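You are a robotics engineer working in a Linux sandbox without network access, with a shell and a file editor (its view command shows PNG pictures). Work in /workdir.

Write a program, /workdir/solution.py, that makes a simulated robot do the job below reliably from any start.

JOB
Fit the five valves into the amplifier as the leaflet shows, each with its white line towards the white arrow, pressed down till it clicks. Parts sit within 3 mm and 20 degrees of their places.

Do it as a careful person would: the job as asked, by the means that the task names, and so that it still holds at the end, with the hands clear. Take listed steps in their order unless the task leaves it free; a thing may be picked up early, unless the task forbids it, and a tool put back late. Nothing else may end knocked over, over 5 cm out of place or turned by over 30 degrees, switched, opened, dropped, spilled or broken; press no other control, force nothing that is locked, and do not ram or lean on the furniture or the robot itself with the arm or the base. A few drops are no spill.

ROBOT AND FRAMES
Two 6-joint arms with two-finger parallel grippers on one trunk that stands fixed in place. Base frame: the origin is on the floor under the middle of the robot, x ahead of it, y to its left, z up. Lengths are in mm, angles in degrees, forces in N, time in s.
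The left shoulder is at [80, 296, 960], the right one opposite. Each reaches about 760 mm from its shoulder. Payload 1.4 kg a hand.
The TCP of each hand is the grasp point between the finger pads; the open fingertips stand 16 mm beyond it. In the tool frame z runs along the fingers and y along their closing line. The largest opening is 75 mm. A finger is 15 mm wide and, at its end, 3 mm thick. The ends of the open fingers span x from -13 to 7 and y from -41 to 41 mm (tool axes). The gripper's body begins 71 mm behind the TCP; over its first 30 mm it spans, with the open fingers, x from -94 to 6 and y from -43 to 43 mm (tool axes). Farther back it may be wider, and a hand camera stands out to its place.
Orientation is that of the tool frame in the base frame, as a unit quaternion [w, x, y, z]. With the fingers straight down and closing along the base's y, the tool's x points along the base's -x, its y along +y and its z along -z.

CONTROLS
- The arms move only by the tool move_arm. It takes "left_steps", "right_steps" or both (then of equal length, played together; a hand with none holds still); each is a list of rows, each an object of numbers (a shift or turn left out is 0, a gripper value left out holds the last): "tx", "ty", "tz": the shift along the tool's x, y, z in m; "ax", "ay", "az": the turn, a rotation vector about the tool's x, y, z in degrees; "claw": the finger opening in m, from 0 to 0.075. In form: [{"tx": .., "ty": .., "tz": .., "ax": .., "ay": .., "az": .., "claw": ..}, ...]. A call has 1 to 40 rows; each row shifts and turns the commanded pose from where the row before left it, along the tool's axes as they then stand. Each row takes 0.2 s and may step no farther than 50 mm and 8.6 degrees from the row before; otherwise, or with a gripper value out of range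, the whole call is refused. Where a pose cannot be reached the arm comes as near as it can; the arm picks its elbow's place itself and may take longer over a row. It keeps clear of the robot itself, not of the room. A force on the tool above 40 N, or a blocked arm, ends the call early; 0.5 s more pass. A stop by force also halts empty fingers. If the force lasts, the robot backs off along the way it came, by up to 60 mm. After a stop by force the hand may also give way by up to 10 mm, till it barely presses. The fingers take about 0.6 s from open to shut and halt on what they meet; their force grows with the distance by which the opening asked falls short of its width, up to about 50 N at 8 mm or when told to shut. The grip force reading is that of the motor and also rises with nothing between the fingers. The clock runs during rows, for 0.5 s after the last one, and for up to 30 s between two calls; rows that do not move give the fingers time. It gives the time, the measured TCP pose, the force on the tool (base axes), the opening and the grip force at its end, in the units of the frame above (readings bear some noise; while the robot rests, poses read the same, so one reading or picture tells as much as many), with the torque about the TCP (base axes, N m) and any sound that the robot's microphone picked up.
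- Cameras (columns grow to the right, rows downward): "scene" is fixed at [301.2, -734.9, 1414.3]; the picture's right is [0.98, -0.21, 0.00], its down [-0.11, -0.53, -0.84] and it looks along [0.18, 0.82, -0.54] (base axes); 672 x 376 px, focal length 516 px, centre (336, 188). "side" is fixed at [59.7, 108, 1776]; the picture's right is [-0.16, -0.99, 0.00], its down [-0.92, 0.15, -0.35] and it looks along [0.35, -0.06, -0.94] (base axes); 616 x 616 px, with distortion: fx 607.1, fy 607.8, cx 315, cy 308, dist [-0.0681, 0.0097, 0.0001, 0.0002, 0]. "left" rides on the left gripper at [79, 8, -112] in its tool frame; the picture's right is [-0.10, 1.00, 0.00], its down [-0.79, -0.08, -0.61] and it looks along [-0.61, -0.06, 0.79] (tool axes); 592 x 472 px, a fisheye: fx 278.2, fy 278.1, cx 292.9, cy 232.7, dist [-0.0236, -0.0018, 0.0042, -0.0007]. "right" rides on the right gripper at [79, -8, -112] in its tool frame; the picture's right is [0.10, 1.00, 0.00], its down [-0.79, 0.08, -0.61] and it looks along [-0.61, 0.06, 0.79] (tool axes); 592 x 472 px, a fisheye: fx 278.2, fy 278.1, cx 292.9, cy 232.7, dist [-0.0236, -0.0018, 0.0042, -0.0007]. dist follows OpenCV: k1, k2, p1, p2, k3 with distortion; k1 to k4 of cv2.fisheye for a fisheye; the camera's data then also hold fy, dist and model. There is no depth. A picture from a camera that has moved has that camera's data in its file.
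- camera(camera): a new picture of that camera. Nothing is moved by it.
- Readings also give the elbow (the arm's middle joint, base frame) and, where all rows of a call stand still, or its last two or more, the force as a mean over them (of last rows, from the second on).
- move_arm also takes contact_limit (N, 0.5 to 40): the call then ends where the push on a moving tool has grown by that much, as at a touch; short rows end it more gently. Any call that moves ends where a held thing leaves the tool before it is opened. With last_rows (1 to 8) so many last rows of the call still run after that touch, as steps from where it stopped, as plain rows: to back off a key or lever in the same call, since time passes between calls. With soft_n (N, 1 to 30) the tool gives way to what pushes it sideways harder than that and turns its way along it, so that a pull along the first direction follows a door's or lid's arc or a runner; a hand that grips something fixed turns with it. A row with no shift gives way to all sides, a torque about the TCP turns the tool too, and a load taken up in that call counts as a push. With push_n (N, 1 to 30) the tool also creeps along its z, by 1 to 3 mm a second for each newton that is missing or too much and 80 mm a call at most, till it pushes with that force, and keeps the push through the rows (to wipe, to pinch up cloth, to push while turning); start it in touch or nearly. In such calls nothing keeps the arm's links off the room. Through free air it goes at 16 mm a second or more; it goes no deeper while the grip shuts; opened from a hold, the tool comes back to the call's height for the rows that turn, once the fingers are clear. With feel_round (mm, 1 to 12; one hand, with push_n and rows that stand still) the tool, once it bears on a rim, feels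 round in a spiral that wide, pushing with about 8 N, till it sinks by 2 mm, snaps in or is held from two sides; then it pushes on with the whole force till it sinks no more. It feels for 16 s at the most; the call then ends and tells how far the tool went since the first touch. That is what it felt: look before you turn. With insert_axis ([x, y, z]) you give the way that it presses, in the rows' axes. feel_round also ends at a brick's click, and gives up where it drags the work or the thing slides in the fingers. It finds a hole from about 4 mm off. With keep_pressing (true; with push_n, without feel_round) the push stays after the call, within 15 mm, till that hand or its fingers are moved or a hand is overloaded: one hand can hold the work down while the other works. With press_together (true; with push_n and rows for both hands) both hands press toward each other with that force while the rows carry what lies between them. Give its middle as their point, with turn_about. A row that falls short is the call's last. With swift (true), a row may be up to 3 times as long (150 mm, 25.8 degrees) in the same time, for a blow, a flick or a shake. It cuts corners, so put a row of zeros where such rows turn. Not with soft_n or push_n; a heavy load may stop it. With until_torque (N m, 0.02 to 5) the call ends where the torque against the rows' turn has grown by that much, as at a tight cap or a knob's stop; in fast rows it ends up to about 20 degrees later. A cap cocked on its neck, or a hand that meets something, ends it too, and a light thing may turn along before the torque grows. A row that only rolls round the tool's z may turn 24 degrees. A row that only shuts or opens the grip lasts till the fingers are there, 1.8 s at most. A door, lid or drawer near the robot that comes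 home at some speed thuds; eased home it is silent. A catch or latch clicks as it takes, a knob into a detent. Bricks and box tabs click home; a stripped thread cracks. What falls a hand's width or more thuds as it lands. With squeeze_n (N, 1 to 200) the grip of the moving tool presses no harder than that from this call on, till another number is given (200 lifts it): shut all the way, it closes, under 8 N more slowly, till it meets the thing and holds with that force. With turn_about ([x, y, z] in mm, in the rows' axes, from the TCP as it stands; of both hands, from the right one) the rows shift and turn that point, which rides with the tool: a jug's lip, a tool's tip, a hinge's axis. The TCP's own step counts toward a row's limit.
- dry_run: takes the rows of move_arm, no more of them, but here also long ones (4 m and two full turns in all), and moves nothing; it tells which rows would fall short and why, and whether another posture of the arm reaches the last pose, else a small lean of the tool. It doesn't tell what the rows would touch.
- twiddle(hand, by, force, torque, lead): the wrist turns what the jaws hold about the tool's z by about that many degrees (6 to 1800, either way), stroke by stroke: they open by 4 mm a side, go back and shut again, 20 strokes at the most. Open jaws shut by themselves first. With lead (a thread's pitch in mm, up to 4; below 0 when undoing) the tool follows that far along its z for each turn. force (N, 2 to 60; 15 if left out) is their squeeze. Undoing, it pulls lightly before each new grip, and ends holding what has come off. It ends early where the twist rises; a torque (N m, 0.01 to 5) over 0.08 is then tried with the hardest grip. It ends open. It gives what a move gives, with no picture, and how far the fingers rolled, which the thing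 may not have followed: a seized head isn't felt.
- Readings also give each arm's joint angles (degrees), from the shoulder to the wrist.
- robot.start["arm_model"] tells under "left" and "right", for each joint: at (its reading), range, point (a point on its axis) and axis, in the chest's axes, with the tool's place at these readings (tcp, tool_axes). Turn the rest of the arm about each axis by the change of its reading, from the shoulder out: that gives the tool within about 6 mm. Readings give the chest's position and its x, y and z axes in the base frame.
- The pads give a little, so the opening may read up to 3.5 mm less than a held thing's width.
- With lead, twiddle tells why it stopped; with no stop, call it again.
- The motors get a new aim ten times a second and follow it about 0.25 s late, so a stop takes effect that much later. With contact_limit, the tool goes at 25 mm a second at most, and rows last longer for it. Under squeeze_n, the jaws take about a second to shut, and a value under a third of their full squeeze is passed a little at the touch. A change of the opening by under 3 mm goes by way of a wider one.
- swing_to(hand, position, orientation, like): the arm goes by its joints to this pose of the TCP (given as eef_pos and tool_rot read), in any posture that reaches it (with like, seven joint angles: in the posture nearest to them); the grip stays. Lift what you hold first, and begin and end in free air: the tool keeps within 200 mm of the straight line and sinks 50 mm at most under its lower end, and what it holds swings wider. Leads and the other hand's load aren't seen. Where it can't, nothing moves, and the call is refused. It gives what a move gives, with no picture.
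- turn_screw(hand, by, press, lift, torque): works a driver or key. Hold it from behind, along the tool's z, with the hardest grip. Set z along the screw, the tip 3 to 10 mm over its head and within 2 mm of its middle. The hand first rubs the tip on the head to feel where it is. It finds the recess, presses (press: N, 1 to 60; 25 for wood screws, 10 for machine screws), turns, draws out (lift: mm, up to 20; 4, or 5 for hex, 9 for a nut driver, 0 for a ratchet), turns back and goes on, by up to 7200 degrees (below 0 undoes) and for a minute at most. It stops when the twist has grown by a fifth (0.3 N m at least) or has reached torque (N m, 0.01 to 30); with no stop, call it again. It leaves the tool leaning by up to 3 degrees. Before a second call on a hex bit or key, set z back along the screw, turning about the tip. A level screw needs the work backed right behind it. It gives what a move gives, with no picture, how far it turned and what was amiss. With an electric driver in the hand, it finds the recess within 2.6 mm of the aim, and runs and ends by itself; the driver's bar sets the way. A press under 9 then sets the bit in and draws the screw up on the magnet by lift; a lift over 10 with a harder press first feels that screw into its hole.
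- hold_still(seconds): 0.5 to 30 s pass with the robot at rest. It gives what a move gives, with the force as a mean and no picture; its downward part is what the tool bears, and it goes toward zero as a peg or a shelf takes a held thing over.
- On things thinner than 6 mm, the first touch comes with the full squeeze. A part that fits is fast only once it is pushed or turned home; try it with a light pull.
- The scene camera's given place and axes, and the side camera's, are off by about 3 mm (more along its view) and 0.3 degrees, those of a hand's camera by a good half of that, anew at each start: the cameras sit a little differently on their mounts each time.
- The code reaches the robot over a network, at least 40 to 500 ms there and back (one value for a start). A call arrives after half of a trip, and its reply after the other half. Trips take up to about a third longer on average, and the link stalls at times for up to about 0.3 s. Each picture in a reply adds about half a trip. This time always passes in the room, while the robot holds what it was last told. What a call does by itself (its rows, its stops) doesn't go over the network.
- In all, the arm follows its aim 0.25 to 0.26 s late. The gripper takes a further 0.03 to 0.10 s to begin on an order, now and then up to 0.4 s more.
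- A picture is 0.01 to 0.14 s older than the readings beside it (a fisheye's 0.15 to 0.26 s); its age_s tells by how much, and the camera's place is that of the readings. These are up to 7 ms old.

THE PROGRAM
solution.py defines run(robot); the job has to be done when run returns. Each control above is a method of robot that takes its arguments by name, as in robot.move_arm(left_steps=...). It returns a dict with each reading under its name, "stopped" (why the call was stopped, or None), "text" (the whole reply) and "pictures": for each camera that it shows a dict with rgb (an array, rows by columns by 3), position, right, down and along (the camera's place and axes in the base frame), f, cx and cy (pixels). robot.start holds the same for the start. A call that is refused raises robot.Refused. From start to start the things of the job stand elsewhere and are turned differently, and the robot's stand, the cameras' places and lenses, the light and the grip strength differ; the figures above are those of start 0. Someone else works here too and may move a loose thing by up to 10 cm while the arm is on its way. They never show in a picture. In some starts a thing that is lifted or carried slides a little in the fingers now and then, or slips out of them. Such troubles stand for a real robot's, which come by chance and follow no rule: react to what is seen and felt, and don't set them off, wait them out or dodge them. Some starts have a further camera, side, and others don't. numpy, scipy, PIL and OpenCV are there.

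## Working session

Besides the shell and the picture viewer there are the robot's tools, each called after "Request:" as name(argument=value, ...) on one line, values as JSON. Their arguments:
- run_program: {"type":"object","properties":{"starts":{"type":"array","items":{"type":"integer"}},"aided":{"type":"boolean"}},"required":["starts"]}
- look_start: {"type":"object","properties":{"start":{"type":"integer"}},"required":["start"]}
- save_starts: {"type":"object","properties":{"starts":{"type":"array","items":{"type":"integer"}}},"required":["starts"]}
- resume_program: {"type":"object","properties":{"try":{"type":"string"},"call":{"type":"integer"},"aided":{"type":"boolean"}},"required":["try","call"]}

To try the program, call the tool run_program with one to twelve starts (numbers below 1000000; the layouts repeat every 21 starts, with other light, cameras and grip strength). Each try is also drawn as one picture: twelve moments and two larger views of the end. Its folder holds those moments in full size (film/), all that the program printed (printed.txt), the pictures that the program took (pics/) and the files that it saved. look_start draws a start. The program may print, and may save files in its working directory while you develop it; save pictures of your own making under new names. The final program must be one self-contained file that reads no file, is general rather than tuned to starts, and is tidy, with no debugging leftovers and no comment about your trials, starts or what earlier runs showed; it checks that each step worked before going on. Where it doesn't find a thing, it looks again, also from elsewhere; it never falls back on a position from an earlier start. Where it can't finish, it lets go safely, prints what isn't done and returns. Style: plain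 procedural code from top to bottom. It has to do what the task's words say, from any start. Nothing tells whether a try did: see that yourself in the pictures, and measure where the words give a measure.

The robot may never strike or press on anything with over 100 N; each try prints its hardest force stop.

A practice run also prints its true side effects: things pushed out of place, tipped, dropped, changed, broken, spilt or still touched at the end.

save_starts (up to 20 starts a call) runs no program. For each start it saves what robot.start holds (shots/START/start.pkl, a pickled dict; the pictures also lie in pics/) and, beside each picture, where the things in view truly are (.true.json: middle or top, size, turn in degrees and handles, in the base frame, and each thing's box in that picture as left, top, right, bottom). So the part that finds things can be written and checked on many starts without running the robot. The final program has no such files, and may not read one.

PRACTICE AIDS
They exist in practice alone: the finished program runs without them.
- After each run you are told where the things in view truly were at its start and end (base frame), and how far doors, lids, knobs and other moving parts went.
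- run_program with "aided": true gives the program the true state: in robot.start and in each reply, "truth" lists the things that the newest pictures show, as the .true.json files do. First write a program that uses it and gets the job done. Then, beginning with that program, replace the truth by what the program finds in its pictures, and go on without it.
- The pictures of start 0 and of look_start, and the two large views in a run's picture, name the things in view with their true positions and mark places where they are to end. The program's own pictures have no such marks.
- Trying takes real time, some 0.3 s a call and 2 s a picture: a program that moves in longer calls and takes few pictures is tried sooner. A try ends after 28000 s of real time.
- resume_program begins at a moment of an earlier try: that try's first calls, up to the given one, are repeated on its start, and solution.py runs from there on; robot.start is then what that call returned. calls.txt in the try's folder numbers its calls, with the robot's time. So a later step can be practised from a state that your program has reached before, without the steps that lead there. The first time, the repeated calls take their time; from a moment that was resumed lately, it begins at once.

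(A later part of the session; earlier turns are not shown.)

```bash
cd /workdir && ls && wc -l src/*.py && cat src/a_head.py src/b_arms.py
```

```text
build.sh
e1.py
ed.py
edges.py
exp
ins.py
kin.py
lib.py
m.png
m1.png
m_a.txt
m_b.txt
m_leaf.png
m_scene.png
m_side.png
mock.py
mont.py
pics
runs
shots
sm.sh
solution.py
src
src_v1
src_v2
src_v3
src_v4
start0
summ.py
summ2.py
summ3.py
t1.pkl
t1.py
t10.py
t11.py
t12.py
t13.py
t14.py
t15.py
t16.pkl
t16.py
t17.pkl
t17.py
t18.py
t19.py
t2.py
t20.py
t21.py
t22.py
t23.py
t24.py
t25.py
t26.py
t27.pkl
t27.py
t28.py
t29.py
t3.py
t30.py
t31.pkl
t31.py
t32.py
t33.pkl
t33.py
t34.py
t35.py
t36.py
t37.py
t38.py
t39.py
t4.py
t40.py
t41.py
t42.py
t43.py
t44.py
t45.py
t46.py
t47.py
t48.py
t49.py
t5.py
t6.py
t7.py
t8.py
t9.pkl
t9.py
vis.py
  108 src/a_head.py
  212 src/b_arms.py
  183 src/c_picture.py
  196 src/d_valve.py
  250 src/e_plan.py
  198 src/f_see.py
  230 src/g_act.py
   60 src/h_run.py
 1437 total
"""Fit five valves into the amplifier, in the leaflet's order, white lines towards the arrows.

Lengths are in mm and angles in degrees, in the robot's base frame. All seeing is done with the
two hand cameras, by fitting outline models of the amplifier and the valves to their pictures.
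"""
from itertools import product

import cv2
import numpy as np
from scipy.optimize import least_squares
from scipy.spatial.transform import Rotation

UP = np.array([0.0, 0.0, 1.0])
CAMERA = np.array([79.0, 0.0, -112.0])  # a hand's camera in its tool frame
SQUEEZE = 8  # fingers are told to shut only this far beyond a valve's width, so as not to flick one that slips
TABLE, RACK_TOP, RACK_SEAT, CHASSIS = 760.0, 788.0, 781.0, 812.8

# The sockets V1 to V5: the valve that the leaflet shows in each, and its place along the row.
ORDER = ["small", "small", "power", "power", "rectifier"]
SOCKET_Y = [100.0, 58.0, 8.0, -44.0, -97.0]
RING = {"small": (820.0, 11.5, 7.07), "power": (824.2, 16.1, 10.6), "rectifier": (824.2, 16.1, 10.6)}

# Each valve from its pins up. Outlines are (height, radius) along the glass, the getter dome, the base and the
# plates; rims are the circles of dome, mica discs and base. line is the white line on the side (from, to, radius,
# half width), stripe its continuation over the top, and plain the contrast at which it counts as seen. tint is the
# range of the base's warmth, lying the height of the middle and the slope of the axis when it lies on its side.
SHAPE = {
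    "small": dict(
        height=56, radius=10.5, width=19.8, grip=46, lying=(10.5, 0), tint=(-0.15, 0.15), plain=0.14,
        outlines=[[(9, 10.65), (46, 10.5), (50, 9.7), (54, 7)], [(47, 8.5), (50, 7.8), (53, 5)], [(21, 6.95), (35, 6.9)]],
        rims=[(45.8, 8.9), (37.6, 8.8), (18.7, 8.9), (7.5, 8.6)],
        line=(9.1, 42, 10.2, 1.35), stripe=[(47, 10.3), (50, 9.7), (52.3, 8.5), (54, 7), (55.2, 4.8)]),
    "power": dict(
        height=87, radius=16, width=27.6, grip=72, lying=(15, -2), tint=(0.25, 0.7), plain=0.25,
        outlines=[[(35, 14.6), (75, 14.3), (82, 11), (86, 5.6)], [(77.5, 13), (81, 10.4), (84.5, 6.6)],
                  [(13, 15.5), (33, 15.9)], [(45, 9.5), (60, 9.4)]],
        rims=[(78.3, 12.1), (66.6, 11.9), (39.4, 12), (32.6, 14.3), (13.2, 15.5)],
        line=(12.1, 32.6, 15.9, 2), stripe=[(78.5, 13), (82, 11), (84, 8.7), (86, 5.6), (86.7, 3)]),
    "rectifier": dict(
        height=108, radius=21.5, width=41, grip=74, lying=(22, 6), tint=(-0.15, 0.2), plain=0.25,
        outlines=[[(35, 14.7), (48, 17.5), (62, 20.6), (72, 21.2), (84, 18.8), (94, 16.4), (101, 12.5)],
                  [(100, 12.5), (104, 9.3), (107, 6.4)], [(14, 15.7), (33, 15.7)], [(46, 11.8), (84, 11.6)]],
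        rims=[(100.4, 12), (89.1, 12.3), (39.8, 11.5), (33.7, 14.6), (13.4, 15.4)],
        line=(12.7, 33.5, 16, 1.9), stripe=[(103, 11), (104.5, 9.5), (106, 7.5), (107.2, 5.2), (107.8, 3)]),
}


# ---------------------------------------------------------------- geometry

def spin(vector):
    """The rotation matrix of a rotation vector in degrees."""
    return Rotation.from_rotvec(np.array(vector, float), degrees=True).as_matrix()


def spin_of(matrix):
    return Rotation.from_matrix(matrix).as_rotvec(degrees=True)


def rx(angle):
    c, s = np.cos(np.radians(angle)), np.sin(np.radians(angle))
    return np.array([[1, 0, 0], [0, c, -s], [0, s, c]])


def ry(angle):
    c, s = np.cos(np.radians(angle)), np.sin(np.radians(angle))
    return np.array([[c, 0, s], [0, 1, 0], [-s, 0, c]])


def rz(angle):
    c, s = np.cos(np.radians(angle)), np.sin(np.radians(angle))
    return np.array([[c, -s, 0], [s, c, 0], [0, 0, 1]])


def unit(v):
    return v / (np.linalg.norm(v, axis=-1, keepdims=True) + 1e-9)


def heading(angle):
    """The level unit vector (or vectors) of a compass angle."""
    a = np.radians(angle)
    return np.stack([np.cos(a), np.sin(a), 0 * a], -1)


def bearing(v):
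    return np.degrees(np.arctan2(v[1], v[0]))


def wrap(angle):
    return (angle + 180) % 360 - 180


def tool(azimuth, tilt):
    """Fingers leaning from straight down towards the azimuth, closing level."""
    return rz(azimuth) @ ry(180 - tilt)


def azimuth_of(R):
    return bearing(R[:, 1]) - 90


def tilt_of(R):
    return np.degrees(np.arccos(np.clip(-R[2, 2], -1, 1)))


def align(a, b):
    """The smallest rotation that takes direction a to direction b."""
    normal = np.cross(a, b)
    return spin(unit(normal) * np.degrees(np.arctan2(np.linalg.norm(normal), a @ b)))


# ---------------------------------------------------------------- the arms

SIDE = {"left": 1, "right": -1}
LOWEST, HIGHEST = np.array([-148, -88, 24, -88, 2, -118]), np.array([173, 118, 153, 88, 178, 118])
STIFFNESS = np.array([80, 80, 80, 10, 10, 10])  # N m per radian
JOB = {}  # the robot, its newest readings, the arms, and all that has been found on the table


def forward(hand, q):
    """The tool's pose at six joint angles."""
    s = SIDE[hand]
    R = rz(-s * q[0])
    p = (60, 300 * s, 960) + R @ (20, 0, 0)
    for bend, link in ((q[1], (0, 0, 264)), (q[2] - 90, (245, 0, 60)), (q[3], (74, 0, 0))):
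        R = R @ ry(bend)
        p = p + R @ link
    R = R @ rz(s * (q[4] - 90)) @ rx(-s * q[5])
    return p + R @ (166.3, 0, -44), R @ ry(90)


def inverse(hand, p, R):
    """The joint angles for a pose of the tool; out of reach, those of the stretched arm."""
    s, upper, fore = SIDE[hand], 264, np.hypot(245, 60)
    wrist = p - R @ (44, 0, 166.3) - (60, 300 * s, 960)
    M = rz(-bearing(wrist)) @ R @ ry(-90)
    pitch, yaw = bearing((M[0, 0], -M[2, 0])), np.degrees(np.arcsin(np.clip(M[1, 0], -1, 1)))
    roll = bearing((rz(-yaw) @ ry(-pitch) @ M)[1:, 1])
    out = np.hypot(*wrist[:2]) - 20 - 74 * np.cos(np.radians(pitch))
    up = wrist[2] + 74 * np.sin(np.radians(pitch))
    d = np.clip(np.hypot(out, up), 40, upper + fore - 0.01)
    lift = bearing((up, out)) - np.degrees(np.arccos((upper ** 2 + d * d - fore ** 2) / (2 * upper * d)))
    elbow = 180 + bearing((245, 60)) - np.degrees(np.arccos((upper ** 2 + fore ** 2 - d * d) / (2 * upper * fore)))
    return np.array([-s * bearing(wrist), lift, elbow, pitch - lift - elbow + 90, 90 + s * yaw, -s * roll])


def margin(q):
    """The degrees left to the nearest joint limit; those of the stretching elbow gain little reach, and count half."""
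    return min(((q - LOWEST) * (1, 1, 0.5, 1, 1, 1)).min(), (HIGHEST - q).min())


def shoulder(arm):
    return np.array([60, 300 * SIDE[arm["hand"]], 960])


def reading(arm, name):
    return JOB["readings"][arm["hand"] + "_" + name]


def read_pose(arm):
    w, x, y, z = reading(arm, "tool_rot")
    return np.array(reading(arm, "eef_pos"), float), Rotation.from_quat([x, y, z, w]).as_matrix()


def read_joints(arm):
    return np.delete(reading(arm, "joint angles"), 2)


def play(q):
    """The degrees by which each joint trails its command; the shoulder's friction grows with its load."""
    return np.array([0.24, 0.85 + np.sin(np.radians(abs(q[1]))), 0.72, 0.72, 0.6, 0.55])


def true_pose(arm, q=None):
    """Where the tool really is: the readings, corrected by the arm's calibration and its latest sighting."""
    p, R = forward(arm["hand"], (read_joints(arm) if q is None else q) + arm["offsets"][:6])
    return p + arm["offsets"][6:] + arm["shift"], arm["twist"] @ R


def joints_for(arm, p, R):
    return inverse(arm["hand"], p - arm["offsets"][6:] - arm["shift"], arm["twist"].T @ R) - arm["offsets"][:6]


def within_reach(arm, p, R):
    """Joint angles for a pose, which is drawn in if the arm would be too stretched, or out if too folded."""
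    way = unit((shoulder(arm) - p) * (1, 1, 0)) * np.sign(90 - joints_for(arm, p, R)[2])
    for drawn in range(0, 200, 2):
        q = joints_for(arm, p + drawn * way, R)
        if LOWEST[2] + 12 < q[2] < HIGHEST[2] - 6:
            break
    return np.clip(q, LOWEST + 5, HIGHEST - 5)


def calibrate():
    """Fit the amplifier's place and each arm's joint offsets and base shift to all sightings so far."""
    amp, arms = JOB["amp"], JOB["arms"]

    def misfit(x):
        amp.update(xy=x[:2], yaw=x[2])
        parts = []
        for arm, offsets in zip(arms, x[3:].reshape(2, 9)):
            arm.update(offsets=offsets, shift=np.zeros(3), twist=np.eye(3))
            parts.append(offsets / (1, 1.5, 2, 2.5, 2.5, 2.5, 4, 4, 4))
            for q, place, attitude in arm["sightings"]:
                p, R = true_pose(arm, q)
                parts += [(p - on_amp(amp, place)) / 3, spin_of(R @ (rz(x[2]) @ attitude).T)]
        return np.concatenate(parts)

    guess = np.r_[amp["xy"], amp["yaw"], arms[0]["offsets"], arms[1]["offsets"]]
    misfit(least_squares(misfit, guess, loss="soft_l1", f_scale=2, x_scale="jac", max_nfev=8).x)


def play_rows(arm, rows, **options):
    """Run rows of one arm; False if it fell short, or if the robot stopped, which resets the aim of both arms."""
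    for i in range(0, len(rows), 40):
        JOB["readings"] = JOB["robot"].move_arm(**{arm["hand"] + "_steps": rows[i:i + 40]}, **options)
        JOB["clicked"] |= "snap" in str(JOB["readings"].get("heard"))
        if JOB["readings"]["stopped"] or "out of reach" in JOB["readings"]["text"]:
            for each in JOB["arms"] if JOB["readings"]["stopped"] else [arm]:
                each.update(aim=read_pose(each), adrift=True)
            return False
    return True


def command(arm, path, rest=3):
    """Aim at joint angles one after the other, and rest at the last."""
    rows = []
    for q in path:
        (p0, R0), (p, R) = arm["aim"], forward(arm["hand"], q)
        turn = spin_of(R0.T @ R)
        n = 1 + int(max(np.linalg.norm(p - p0) / 45, np.linalg.norm(turn) / 8))
        for i in range(n):
            shift = (p - p0) @ R0 @ spin(turn * i / n) / n / 1000
            rows.append(dict(zip(("tx", "ty", "tz", "ax", "ay", "az"), map(float, [*shift, *turn / n]))))
        arm["aim"] = (p, R)
    return play_rows(arm, rows + [{}] * rest)


def follow(arm, path, rest=3):
    """Go through joint angles, leading each joint by its play so that it really gets there."""
    way = np.clip(np.diff([read_joints(arm), *path], axis=0) / 0.08, -1, 1)
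    if not command(arm, path + arm["trim"] + play(path[-1]) * way, rest):
        return False
    missed = path[-1] - read_joints(arm)
    if rest and np.abs(missed).max() < 1:
        arm["trim"] = np.clip(arm["trim"] + 0.15 * missed * np.abs(way[-1]), -0.6, 0.6)
    return True


def straight(arm, start, end, pace):
    """Joint angles along the straight line between two poses."""
    (p0, R0), (p, R) = start, end
    turn = spin_of(R @ R0.T)
    n = 1 + int(max(np.linalg.norm(p - p0) / pace, np.linalg.norm(turn) * 4 / pace))
    return [within_reach(arm, p0 + s * (p - p0), spin(s * turn) @ R0) for s in np.arange(1, n + 1) / n]


def glide(arm, p, R, pace=8, tries=1):
    """Go straight to a pose nearby; further tries take out what the readings show to be left."""
    for _ in range(tries):
        if not follow(arm, np.array(straight(arm, true_pose(arm), (p, R), pace))):
            return False
        if np.linalg.norm(true_pose(arm)[0] - p) < 0.6:
            break
    return True


def rise(arm, height, pace=8):
    p, R = true_pose(arm)
    return glide(arm, p + height * UP, R, pace)


def travel(arm, p, R):
    """Go up, across and down to a pose, no higher than what stands in between asks for."""
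    start, things = true_pose(arm), obstacles(stray=0 if arm["load"] else 80)
    for level in np.arange(max(start[0][2], p[2]), 1100, 15).tolist() + [1100]:
        top, over = (np.r_[start[0][:2], level], start[1]), (np.r_[p[:2], level], R)
        a, b = within_reach(arm, *top), within_reach(arm, *over)
        across = np.linspace(a, b, 2 + int(np.max(np.abs(b - a) / (3.5, 3.5, 3.5, 6, 6, 6))))
        points = np.vstack([hand_points(arm, reading(arm, "gripper_width")), load_points(arm)])
        if all(clearance(points, *true_pose(arm, q), things) > 20 for q in across):
            break
    if not follow(arm, np.array(straight(arm, start, top, 20)), rest=0):
        return False
    if arm["adrift"]:
        # After a stop the robot's aim is known only roughly; a swing sets it anew.
        x, y, z, w = Rotation.from_matrix(arm["aim"][1]).as_quat().tolist()
        try:
            JOB["readings"] = JOB["robot"].swing_to(hand=arm["hand"], position=arm["aim"][0].tolist(), orientation=[w, x, y, z])
            arm["adrift"] = False
        except JOB["robot"].Refused:
            pass
    return follow(arm, np.array([*across[1:], *straight(arm, over, (p, R), 15)]))


def park(arm):
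    side = SIDE[arm["hand"]]
    p = np.array([330.0, 440 * side, 1030])
    return np.linalg.norm(true_pose(arm)[0] - p) < 50 or travel(arm, p, tool(25 * side, 25))


def set_opening(arm, width):
    return play_rows(arm, [{"claw": float(min(width, 75)) / 1000}] * 6, squeeze_n=40)


def leaning(arm, q, force):
    """The aim at which the soft joints, held at q, press down with this force (N)."""
    p = forward(arm["hand"], q)[0]
    levers = np.array([forward(arm["hand"], q + np.degrees(1e-4) * e)[0] - p for e in np.eye(6)]) / 0.1
    return q + np.degrees(levers @ -UP * force / STIFFNESS)


def bend(arm, q, force):
    """The angle by which the aim strays from the tool when it presses down; from about 20 the robot soon stops."""
    return np.linalg.norm(spin_of(forward(arm["hand"], leaning(arm, q, force))[1] @ forward(arm["hand"], q)[1].T))


def sinking(arm, p, R):
    """The aim that makes the hand sink to a pose, with the joints' play taken up."""
    q = joints_for(arm, p, R)
    return q + arm["trim"] + play(q) * np.clip((q - joints_for(arm, p + UP, R)) / 0.04, -1, 1)
```

```bash
cd /workdir && cat src/c_picture.py src/d_valve.py
```

```text
# ---------------------------------------------------------------- pictures

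def project(cam, points):
    d = (points - cam["p"]) @ cam["R"]
    r = np.hypot(d[..., 0], d[..., 1]) + 1e-9
    t = np.arctan2(r, d[..., 2])
    k, t2 = cam["k"], np.minimum(t * t, 2.0)
    scale = t * (1 + t2 * (k[0] + t2 * (k[1] + t2 * (k[2] + t2 * k[3])))) / r
    return d[..., :2] * scale[..., None] * cam["f"] + cam["c"]


def sample(image, uv):
    """The image's values at pixel positions (rows of them); zero outside."""
    uv = uv.astype(np.float32)
    return np.concatenate([cv2.remap(image, uv[i:i + 30000], None, cv2.INTER_LINEAR)
                           for i in range(0, len(uv), 30000)])


def blur(image, sigma):
    return cv2.GaussianBlur(image, (0, 0), sigma)


def slopes(image):
    return np.dstack([cv2.Scharr(image, cv2.CV_32F, 1, 0), cv2.Scharr(image, cv2.CV_32F, 0, 1)]) / 32


def moved(cam, shift, turn, about):
    Q = spin(turn)
    return dict(cam, p=Q @ (cam["p"] - about) + about + shift, R=Q @ cam["R"])


def finger_points(opening, side, steps):
    """Points along the four edges of a finger, in the tool frame."""
    return np.array([(x, side * (opening / 2 + y), 16 - 64 * s) for s in np.linspace(0, 1, steps)
                     for x in (7 - 3 * s, -13 - 52 * s) for y in (0, 3 + 27 * s)])


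def hand_parts(opening):
    """The corners of the two fingers, the gripper's body and its camera, in the tool frame."""
    body = [(x, y, z) for x in (-94, 6) for y in np.linspace(-75, 75, 7) for z in (-71, -110)]
    camera = [(x, y, z) for x in (0, 100) for y in (-28, 28) for z in (-100, -140)]
    return [finger_points(opening, 1, 5), finger_points(opening, -1, 5), np.array(body), np.array(camera)]


def hide(cam, parts):
    """Leave out of a picture what lies within the hulls of these sets of points."""
    free = np.ones(cam["free"].shape, np.uint8)
    for part in parts:
        cv2.fillConvexPoly(free, cv2.convexHull(project(cam, part).astype(np.int32)), 0)
    cam["free"] = cam["free"] * cv2.erode(free, np.ones((3, 3)), borderValue=0)
    cam["clear"] = cv2.erode(cam["free"], np.ones((7, 7)))


def develop(picture, tcp, rot, opening):
    """A camera record with the maps that the models are fitted to."""
    u, _, v = np.linalg.svd(np.array([picture["right"], picture["down"], picture["along"]], float).T)
    cam = dict(p=np.array(picture["position"], float), R=u @ v, k=picture["dist"], tcp=tcp,
               f=np.array([picture["f"], picture["fy"]]), c=np.array([picture["cx"], picture["cy"]]))
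    rgb = blur(picture["rgb"].astype(np.float32), 0.6)
    cam["free"] = cv2.circle(np.zeros(rgb.shape[:2], np.float32), [int(x) for x in cam["c"]], 291, 1, -1)
    hide(cam, [part @ rot.T + tcp for part in hand_parts(opening)[:3]])
    cam["grey"] = rgb.mean(2)
    cam["light"] = np.log(cam["grey"] + 12)
    cam["warmth"] = blur((rgb[..., 0] - rgb[..., 2]) / (rgb[..., 0] + rgb[..., 2] + 10), 0.5)
    cam["warmth"] -= np.median(cam["warmth"][(cam["free"] == 0) & (cam["grey"] > 20)])  # the hand itself is neutral grey
    # Edge strength by direction, as a doubled angle, so that an edge counts whichever side is brighter.
    level = ((cam["grey"] + 12) / blur(cam["grey"] + 12, 2.0))[..., None]
    g = np.stack([slopes(cam["light"]) * level, 3.5 * slopes(cam["warmth"]) * level ** 2])
    energy = (g ** 2).sum((0, 3))
    field = np.dstack([(g[..., 0] ** 2 - g[..., 1] ** 2).sum(0), 2 * (g[..., 0] * g[..., 1]).sum(0)])
    cam["edges"] = field * (cam["free"] / (energy * 0.5 + blur(energy, 2.0) + 0.03 ** 2))[..., None]
    return cam


def from_above(cam, image, low, high, z, step):
    """The image laid on a level plane: rows along x, columns along y."""
    x, y = np.meshgrid(np.arange(low[0], high[0], step), np.arange(low[1], high[1], step), indexing="ij")
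    return sample(image, project(cam, np.dstack([x, y, np.full(x.shape, z)])))


# ---------------------------------------------------------------- the amplifier

def on_amp(amp, local):
    """Base-frame points from points given by the row of sockets (x back, y along it, z as in the base)."""
    return np.asarray(local, float) @ rz(amp["yaw"]).T + (*amp["xy"], 0)


def socket_top(amp, index):
    return on_amp(amp, (0, SOCKET_Y[index], RING[ORDER[index]][0]))


def amp_edges(amp, eye):
    """Rows of (point, direction along the edge, direction to its brighter side) seen from the eye."""
    def arc(centre, radius, angles, sign):
        return np.hstack([centre + radius * heading(angles), heading(angles + 90), sign * heading(angles)])

    def segment(a, b, n, bright):
        a, b = np.array(a), np.array(b)
        along = np.linspace(0.2, 0.8, n)[:, None] * (b - a)
        return np.hstack([a + along, np.tile([*unit(b - a), *bright], (n, 1))])

    eye = (eye - (*amp["xy"], 0)) @ rz(amp["yaw"])
    rows = [segment((-38.5, -195, 809.5), (-38.5, 195, 809.5), 24, (0, 0, -1))]
    for i, y in enumerate(SOCKET_Y):
        top, outer, bore = RING[ORDER[i]]
        facing = bearing(eye - (0, y, 0))
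        rows.append(arc((0, y, CHASSIS), outer, facing + np.arange(-75, 76, 15), -1))
        if i >= amp["filled"]:
            rows.append(arc((0, y, top), outer, facing + np.arange(0, 360, 15), -1))
            rows.append(arc((0, y, top), bore, facing + np.arange(0, 360, 20), 1))
        tip, left, right = (-18.4, y, CHASSIS), (-34.3, y + 5.3, CHASSIS), (-34.3, y - 5.3, CHASSIS)
        rows += [segment(tip, left, 5, (0, -1, 0)), segment(tip, right, 5, (0, 1, 0)),
                 segment(left, right, 3, (1, 0, 0))]
    rows, turn = np.vstack(rows), rz(amp["yaw"]).T
    return on_amp(amp, rows[:, :3]), rows[:, 3:6] @ turn, rows[:, 6:] @ turn


def edge_normals(cam, points, along, bright):
    uv = project(cam, points)
    normal = unit(project(cam, points + 0.1 * along) - uv)[:, ::-1] * (-1, 1)
    return uv, normal * np.sign(((project(cam, points + 0.1 * bright) - uv) * normal).sum(1))[:, None]


def register(cam, amp, valves, reach):
    """The camera, moved to where the amplifier's edges say it is, and the share of them that fit."""
    model = amp_edges(amp, cam["p"])
    uv, normal = edge_normals(cam, *model)
    seen = sample(cam["free"], uv[None])[0] > 0.99
    for valve in valves:
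        seen &= sight_gap(cam["p"], valve, model[0]) > 0
    if seen.sum() < 60:
        return cam, 0.0
    model, uv, normal = [m[seen] for m in model], uv[seen], normal[seen]
    g = slopes(cam["light"])
    g = blur(g / (np.linalg.norm(g, axis=2, keepdims=True) + 0.04), 1.2) * cam["free"][..., None]
    shifts, middle, best = np.mgrid[-reach:reach:1.5, -reach:reach:1.5].reshape(2, -1).T, uv.mean(0), -np.inf
    for roll in np.arange(-1, 1.1, 0.25 if reach > 20 else 1) * reach / 10:
        for size in 1 + np.arange(-1, 1.1, 0.5 if reach > 20 else 1) * reach / 800:
            posed = middle + size * (uv - middle) @ rz(roll)[:2, :2]
            match = np.einsum("spk,pk->s", sample(g, posed[::2] + shifts[:, None]), normal[::2])
            if match.max() > best:
                best, target = match.max(), posed + shifts[match.argmax()]
    weight, x = np.ones(len(uv)), np.zeros(6)

    def misfit(x):
        off = project(moved(cam, x[:3], x[3:], cam["tcp"]), model[0]) - target
        return np.r_[(off * normal).sum(1) * weight, x[:3] / 12, x[3:] / 3]

    x = least_squares(misfit, x).x
    for search in (4, 3, 2, 1.5, 1.5):
        uv, normal = edge_normals(moved(cam, x[:3], x[3:], cam["tcp"]), *model)
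        steps = np.arange(-search - 1.5, search + 1.51, 0.25)
        profile = sample(cam["grey"], uv[:, None] + steps[:, None] * normal[:, None])
        rise, steps = profile[:, 4:] - profile[:, :-4], steps[2:-2]
        peak = (rise * np.exp(-0.5 * (steps / (search + 0.5)) ** 2)).argmax(1)
        height = rise[np.arange(len(uv)), peak]
        top = (np.maximum(rise - 0.6 * height[:, None], 0) + 1e-9) * (np.abs(steps - steps[peak, None]) <= 1.25)
        target, weight = uv + normal * (top @ steps / top.sum(1))[:, None], height > 4
        x = least_squares(misfit, x, loss="cauchy", f_scale=0.2 + 0.2 * search, max_nfev=12).x
    fitted = dict(moved(cam, x[:3], x[3:], cam["tcp"]), tcp=cam["tcp"] + x[:3], share=seen.mean())
    return fitted, np.mean(weight & (np.abs(misfit(x)[:-6]) < 0.6))


def spot_amp(cam):
    """Search a picture for the row of five white rings."""
    low, best = np.array([350.0, -450.0]), (-1, None)
    plan = from_above(cam, cam["light"], low, (850, 300), 821, 2)
    plan = np.minimum(cv2.morphologyEx(plan, cv2.MORPH_TOPHAT, np.ones((7, 7))), 0.5)
    plan *= from_above(cam, cam["free"], low, (850, 300), 821, 2)
    for yaw in range(-40, 41, 4):
        for size in (0.88, 0.92, 0.96, 1, 1.04, 1.08, 1.12):
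            pattern = np.zeros((141, 141), np.float32)
            for y, kind in zip(SOCKET_Y, ORDER):
                centre = [int(round(v)) for v in 70 + size * y / 2 * heading(yaw + 90)[1::-1]]
                for radius, value in ((RING[kind][1] + 8, -0.4), (RING[kind][1], 1.2), (RING[kind][2] - 1, -1)):
                    cv2.circle(pattern, centre, int(round(size * radius / 2)), value, -1)
            match = cv2.filter2D(plan, -1, pattern / np.abs(pattern).sum())
            if match.max() > best[0]:
                xy = low + 2 * np.array(np.unravel_index(match.argmax(), match.shape))
                best = (match.max(), dict(xy=xy, yaw=float(yaw)))
    return best[1]



# ---------------------------------------------------------------- valves in pictures

def outline_samples(kind, spacing):
    """Rows of (height, radius, slope of the radius) along a valve's outlines, and of (height, radius, angle)
    along the near halves of its rims."""
    sides, rims = [], []
    for line in SHAPE[kind]["outlines"]:
        for (z0, r0), (z1, r1) in zip(line, line[1:]):
            n = max(1, round(np.hypot(z1 - z0, r1 - r0) / spacing))
            sides += [(z0 + s * (z1 - z0), r0 + s * (r1 - r0), (r1 - r0) / (z1 - z0)) for s in (np.arange(n) + 0.5) / n]
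    for z, r in SHAPE[kind]["rims"]:
        rims += [(z, r, a) for a in np.linspace(-1.3, 1.3, round(3.5 * r / spacing))]
    return np.array(sides), np.array(rims)


def body_edges(cam, kind, feet, axes, spacing):
    """Points on a valve's edges, the edges' directions there and whether they show, for many poses at once."""
    sides, rims = outline_samples(kind, spacing)
    height = ((cam["p"] - feet) * axes).sum(1, keepdims=True)
    level = cam["p"] - feet - height * axes
    towards, feet, axes = unit(level)[:, None], feet[:, None], axes[:, None]
    cosine = (sides[:, 1] + sides[:, 2] * (height - sides[:, 0])) / np.linalg.norm(level, axis=1, keepdims=True)
    edge = np.arccos(np.clip(cosine, -1, 1))
    angle = np.hstack([edge, -edge, np.tile(rims[:, 2], (len(feet), 1))])[..., None]
    z, r, slope = np.vstack([sides, sides, rims]).T[..., None]
    out = np.cos(angle) * towards + np.sin(angle) * np.cross(axes, towards)
    points, n = feet + z * axes + r * out, 2 * len(sides)
    along = np.hstack([np.cross(out - slope * axes, points - cam["p"])[:, :n], np.cross(axes, out[:, n:])])
    return points, unit(along), np.hstack([np.abs(cosine) < 1] * 2 + [np.ones((len(feet), len(rims)))])


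def line_edges(kind, feet, axes, lines):
    """The same for the sides and ends of the white line."""
    low, high, radius, half = SHAPE[kind]["line"]
    rows = [(z, y, 1) for z in np.linspace(low + 1.5, high - 1.5, 10) for y in (-half, half)]
    rows += [(z, y, 0) for z in ((low, low) if kind == "small" else (low, high)) for y in (-half / 2, 0, half / 2)]
    z, y, upright = np.array(rows).T[..., None]
    axes, across = axes[:, None], np.cross(axes, lines)[:, None]
    points = (feet + radius * lines)[:, None] + z * axes + y * across
    return points, upright * axes + (1 - upright) * across, np.ones(points.shape[:2])


def edge_match(cam, field, points, along):
    """Where points lie in the picture, and how well it shows edges of the given directions there."""
    uv = project(cam, points)
    e, (x, y) = sample(field, uv), np.moveaxis(unit(project(cam, points + 0.1 * along) - uv), -1, 0)
    return uv, e[..., 0] * (y * y - x * x) - e[..., 1] * 2 * x * y


def view_axes(cam, point):
    """The directions across and up the picture at a point, and that of the ray to it."""
    ray = unit(point - cam["p"])
    across = unit(np.cross(ray, UP))
    return np.array([across, np.cross(across, ray), ray])


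def facing(cam, foot, axis, line):
    """The cosine of the angle round a valve from its line to the camera."""
    return line @ unit(np.cross(np.cross(axis, cam["p"] - foot), axis))


def fit_valve(cams, kind, foot, axis, spread, lean, line=None, effort=1.0):
    """The foot, axis and line near a guess that fit the pictures best, and how well. spread (mm) and lean
    (degrees) hold, as three rows each, the directions in which the guess may be off, and by how much."""
    random, centre = np.random.default_rng(0), 0.6 * SHAPE[kind]["height"]
    mean, scatter = np.zeros(7), np.eye(7)
    lined = [line is not None and facing(cam, foot, axis, line) > 0.5 for cam in cams]
    for count, softness in [(1500, 1.6), (400, 1.2), (300, 0.8)] + [(200, 0.6)] * 2 + [(150, 0.5)] * 7:
        x = mean + random.standard_normal((int(effort * count), 7)) @ scatter
        axes = unit(axis + np.cross(np.radians(x[:, 3:6] @ lean), axis))
        feet, score = foot + centre * (axis - axes) + x[:, :3] @ spread, 0
        if any(lined):
            lines = unit(np.cross(np.cross(axes, line + 0.1 * x[:, 6:] * np.cross(axis, line)), axes))
        for cam, line_shows in zip(cams, lined):
            edges = [body_edges(cam, kind, feet, axes, 2.5)] + ([line_edges(kind, feet, axes, lines)] if line_shows else [])
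            points, along, shown = map(np.hstack, zip(*edges))
            uv, match = edge_match(cam, blur(cam["edges"], softness), points, along)
            clear = sample(cam["clear"], uv.mean(0)[None])
            score = score + (match * shown * clear).sum(1) / max(clear.sum(), 0.5 * clear.size) / len(cams)
        best = np.argsort(0.002 * (x ** 2).sum(1) - score)[:20]
        mean = x[best[:8]].mean(0)
        scatter = np.linalg.cholesky(1.3 * np.cov(x[best].T) + 0.15 * scatter.T @ scatter).T
    best = best[:8]
    return feet[best].mean(0), unit(axes[best].mean(0)), unit(lines[best].mean(0)) if any(lined) else line, score[best[0]]


def line_evidence(cam, kind, foot, axis):
    """Directions all round a valve, and how much the picture speaks for the white line running along each."""
    low, high, radius, half = SHAPE[kind]["line"]
    lines, evidence = heading(np.arange(0, 360, 2)) @ align(UP, axis).T, 0
    side = [(z, radius) for z in np.linspace(low + 2, high - 2, 8)]
    for path, weight in ((np.array(side), 1), (np.array(SHAPE[kind]["stripe"]), 0.5)):
        (z, r), (dz, dr) = path.T[..., None], unit(np.gradient(path, axis=0)).T[..., None]
        points, normals = foot + z * axis + r * lines[:, None], dz * lines[:, None] - dr * axis
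        aside = (half + 1.6) * np.cross(axis, lines)[:, None]
        left, centre, right = [sample(cam["light"], project(cam, points + s * aside)) for s in (-1, 0, 1)]
        shown = np.clip(((normals * unit(cam["p"] - points)).sum(2) - 0.25) / 0.3, 0, 1) * sample(cam["clear"], project(cam, points))
        contrast = np.clip(centre - 0.7 * np.maximum(left, right) - 0.3 * np.minimum(left, right), -0.1, 0.6)
        evidence = evidence + weight * (shown * (contrast - 0.08)).mean(1)
    return lines, np.mean([np.roll(evidence, i) for i in range(-2, 3)], 0)


def wrong_colour(cam, valve):
    """By how much the base and the grey plates of a supposed valve are off their colours."""
    kind, foot, axis, excess = valve["kind"], valve["foot"], valve["axis"], 0
    for heights, (low, high) in (((15, 28), SHAPE[kind]["tint"]), ((38, SHAPE[kind]["height"] - 8), (-0.13, 0.14))):
        centres = foot + np.linspace(*heights, 8)[:, None, None] * axis
        points = centres + 0.7 * SHAPE[kind]["radius"] * heading(np.arange(0, 360, 45)) @ align(UP, axis).T
        near_side = ((points - centres) * (cam["p"] - foot)).sum(2) > 0
        warmth = np.median(sample(cam["warmth"], project(cam, points))[near_side])
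        excess += max(0, low - warmth, warmth - high)
    return excess


def resting_feet(kind, places, axis):
    """The feet of valves that stand or lie with their middles over places."""
    floor, half = floor_at(places), SHAPE[kind]["height"] / 2
    level = np.where(floor == RACK_TOP, RACK_SEAT, floor) + half if axis[2] > 0.7 else floor + SHAPE[kind]["lying"][0]
    return np.c_[places, level] - half * axis


def lying_axes(kind, directions):
    return unit(heading(np.array(directions)) + np.tan(np.radians(SHAPE[kind]["lying"][1])) * UP)


def rough_scores(cam, kind, feet, axis):
    points, along, shown = body_edges(cam, kind, feet, np.tile(axis, (len(feet), 1)), 6)
    return (edge_match(cam, blur(cam["edges"], 1.6), points, along)[1] * shown).mean(1)


def fit_resting(cam, kind, foot, axis, depth, effort=1.0):
    """Fit a valve that stands or lies still, within a few millimetres across the ray and depth along it."""
    spread = view_axes(cam, foot + axis * SHAPE[kind]["height"] / 2) * [[2.5], [2.5], [depth]]
    lean = np.diag((0.7, 0.7, 0 if axis[2] > 0.7 else 4))
    foot, axis, _, score = fit_valve([cam], kind, foot, axis, spread, lean, None, effort)
    return dict(kind=kind, foot=foot, axis=axis, score=score)


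def spot_valves(cam, kind, places):
    """The likeliest poses, standing or lying, of a kind of valve at any of the places."""
    greyness, found = (blur(cam["warmth"], 12) - blur(cam["warmth"], 2.5) + 1) * cam["clear"], []
    for axes, budget in ((UP[None], 3000), (lying_axes(kind, range(0, 360, 10)), 600)):
        middles = resting_feet(kind, places, axes[0]) + axes[0] * SHAPE[kind]["height"] / 2
        chosen = places[np.argsort(-sample(greyness, project(cam, middles)[:, None])[:, 0])[:budget]]
        scores = np.array([rough_scores(cam, kind, resting_feet(kind, chosen, axis), axis) for axis in axes])
        for _ in range(3 if len(axes) == 1 else 4):
            way, i = np.unravel_index(scores.argmax(), scores.shape)
            valve = fit_resting(cam, kind, resting_feet(kind, chosen[i:i + 1], axes[way])[0], axes[way], 4, effort=0.35)
            found.append(dict(valve, eye=cam["p"], score=valve["score"] - 0.8 * wrong_colour(cam, valve)))
            scores[np.ix_(axes @ axes[way] > 0, np.linalg.norm(chosen - chosen[i], axis=1) < 20)] = -1
    return [valve for valve in found if valve["score"] > 0.3]


def sight_gap(eye, valve, points):
    """How far outside a valve's outline the lines of sight from the eye through points pass."""
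    shape = SHAPE[valve["kind"]]
    centres = valve["foot"] + np.linspace(14, shape["height"] - 10, 12)[:, None] * valve["axis"] - eye
    return np.linalg.norm(np.cross(centres, unit(points - eye)[..., None, :]), axis=-1).min(-1) - shape["radius"]


def agreed_valves(sightings, known):
    """Add to the known valves those on which the sightings from several places agree best."""
    def support(a):
        alike = [b for b in sightings if b["kind"] == a["kind"] and a["axis"] @ b["axis"] > 0.9
                 and np.linalg.norm(middle(a) - middle(b)) < 22]
        votes = sum(b["score"] - (0.28 if standing(a) else 0.32) for b in alike) + 0.1 * a["score"]
        return votes * (0.7 if a["kind"] == "small" else 1)

    valves = list(known)
    while True:
        sightings = [s for s in sightings if sum(v["kind"] == s["kind"] for v in valves) < ORDER.count(s["kind"])
                     and not any(sight_gap(s["eye"], v, middle(s)) < 5 or np.linalg.norm(middle(v) - middle(s)) < 28 for v in valves)]
        best = max(sightings, key=support, default=None)
        if best is None or support(best) < 0.13:
            return valves
        valves.append(dict(kind=best["kind"], foot=best["foot"], axis=best["axis"], line=None, hints=0, sure=False, seated=False))


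def spot_rack(cams):
    """Search pictures for the rack: a board of light wood."""
    low, high = np.array([200.0, -450.0]), (850, 650)
    plans = np.array([[from_above(cam, image, low, high, RACK_TOP, 4) for image in
                       (cam["clear"], cam["light"] + 3 * np.minimum(cam["warmth"], 0.23))] for cam in cams])
    plan = (plans[:, 0] * plans[:, 1]).sum(0) / (plans[:, 0].sum(0) + 1e-6)
    plan = np.where(plans[:, 0].sum(0) > 0.5, plan, np.median(plan[plan > 0])).astype(np.float32)
    (x, y), best = np.mgrid[-140:141:4, -140:141:4], (0.2, None)
    for yaw in range(-90, 90, 2):
        c, s, _ = heading(yaw)
        out = np.maximum(np.abs(c * x + s * y) - 75, np.abs(c * y - s * x) - 95)
        inner, outer = (out < 0) & (out > -25), (out > 0) & (out < 20)
        match = cv2.filter2D(plan, -1, inner / inner.sum() - outer / outer.sum())
        if match.max() > best[0]:
            best = (match.max(), dict(xy=low + 4 * np.array(np.unravel_index(match.argmax(), match.shape)), yaw=yaw))
    return best[1]
```

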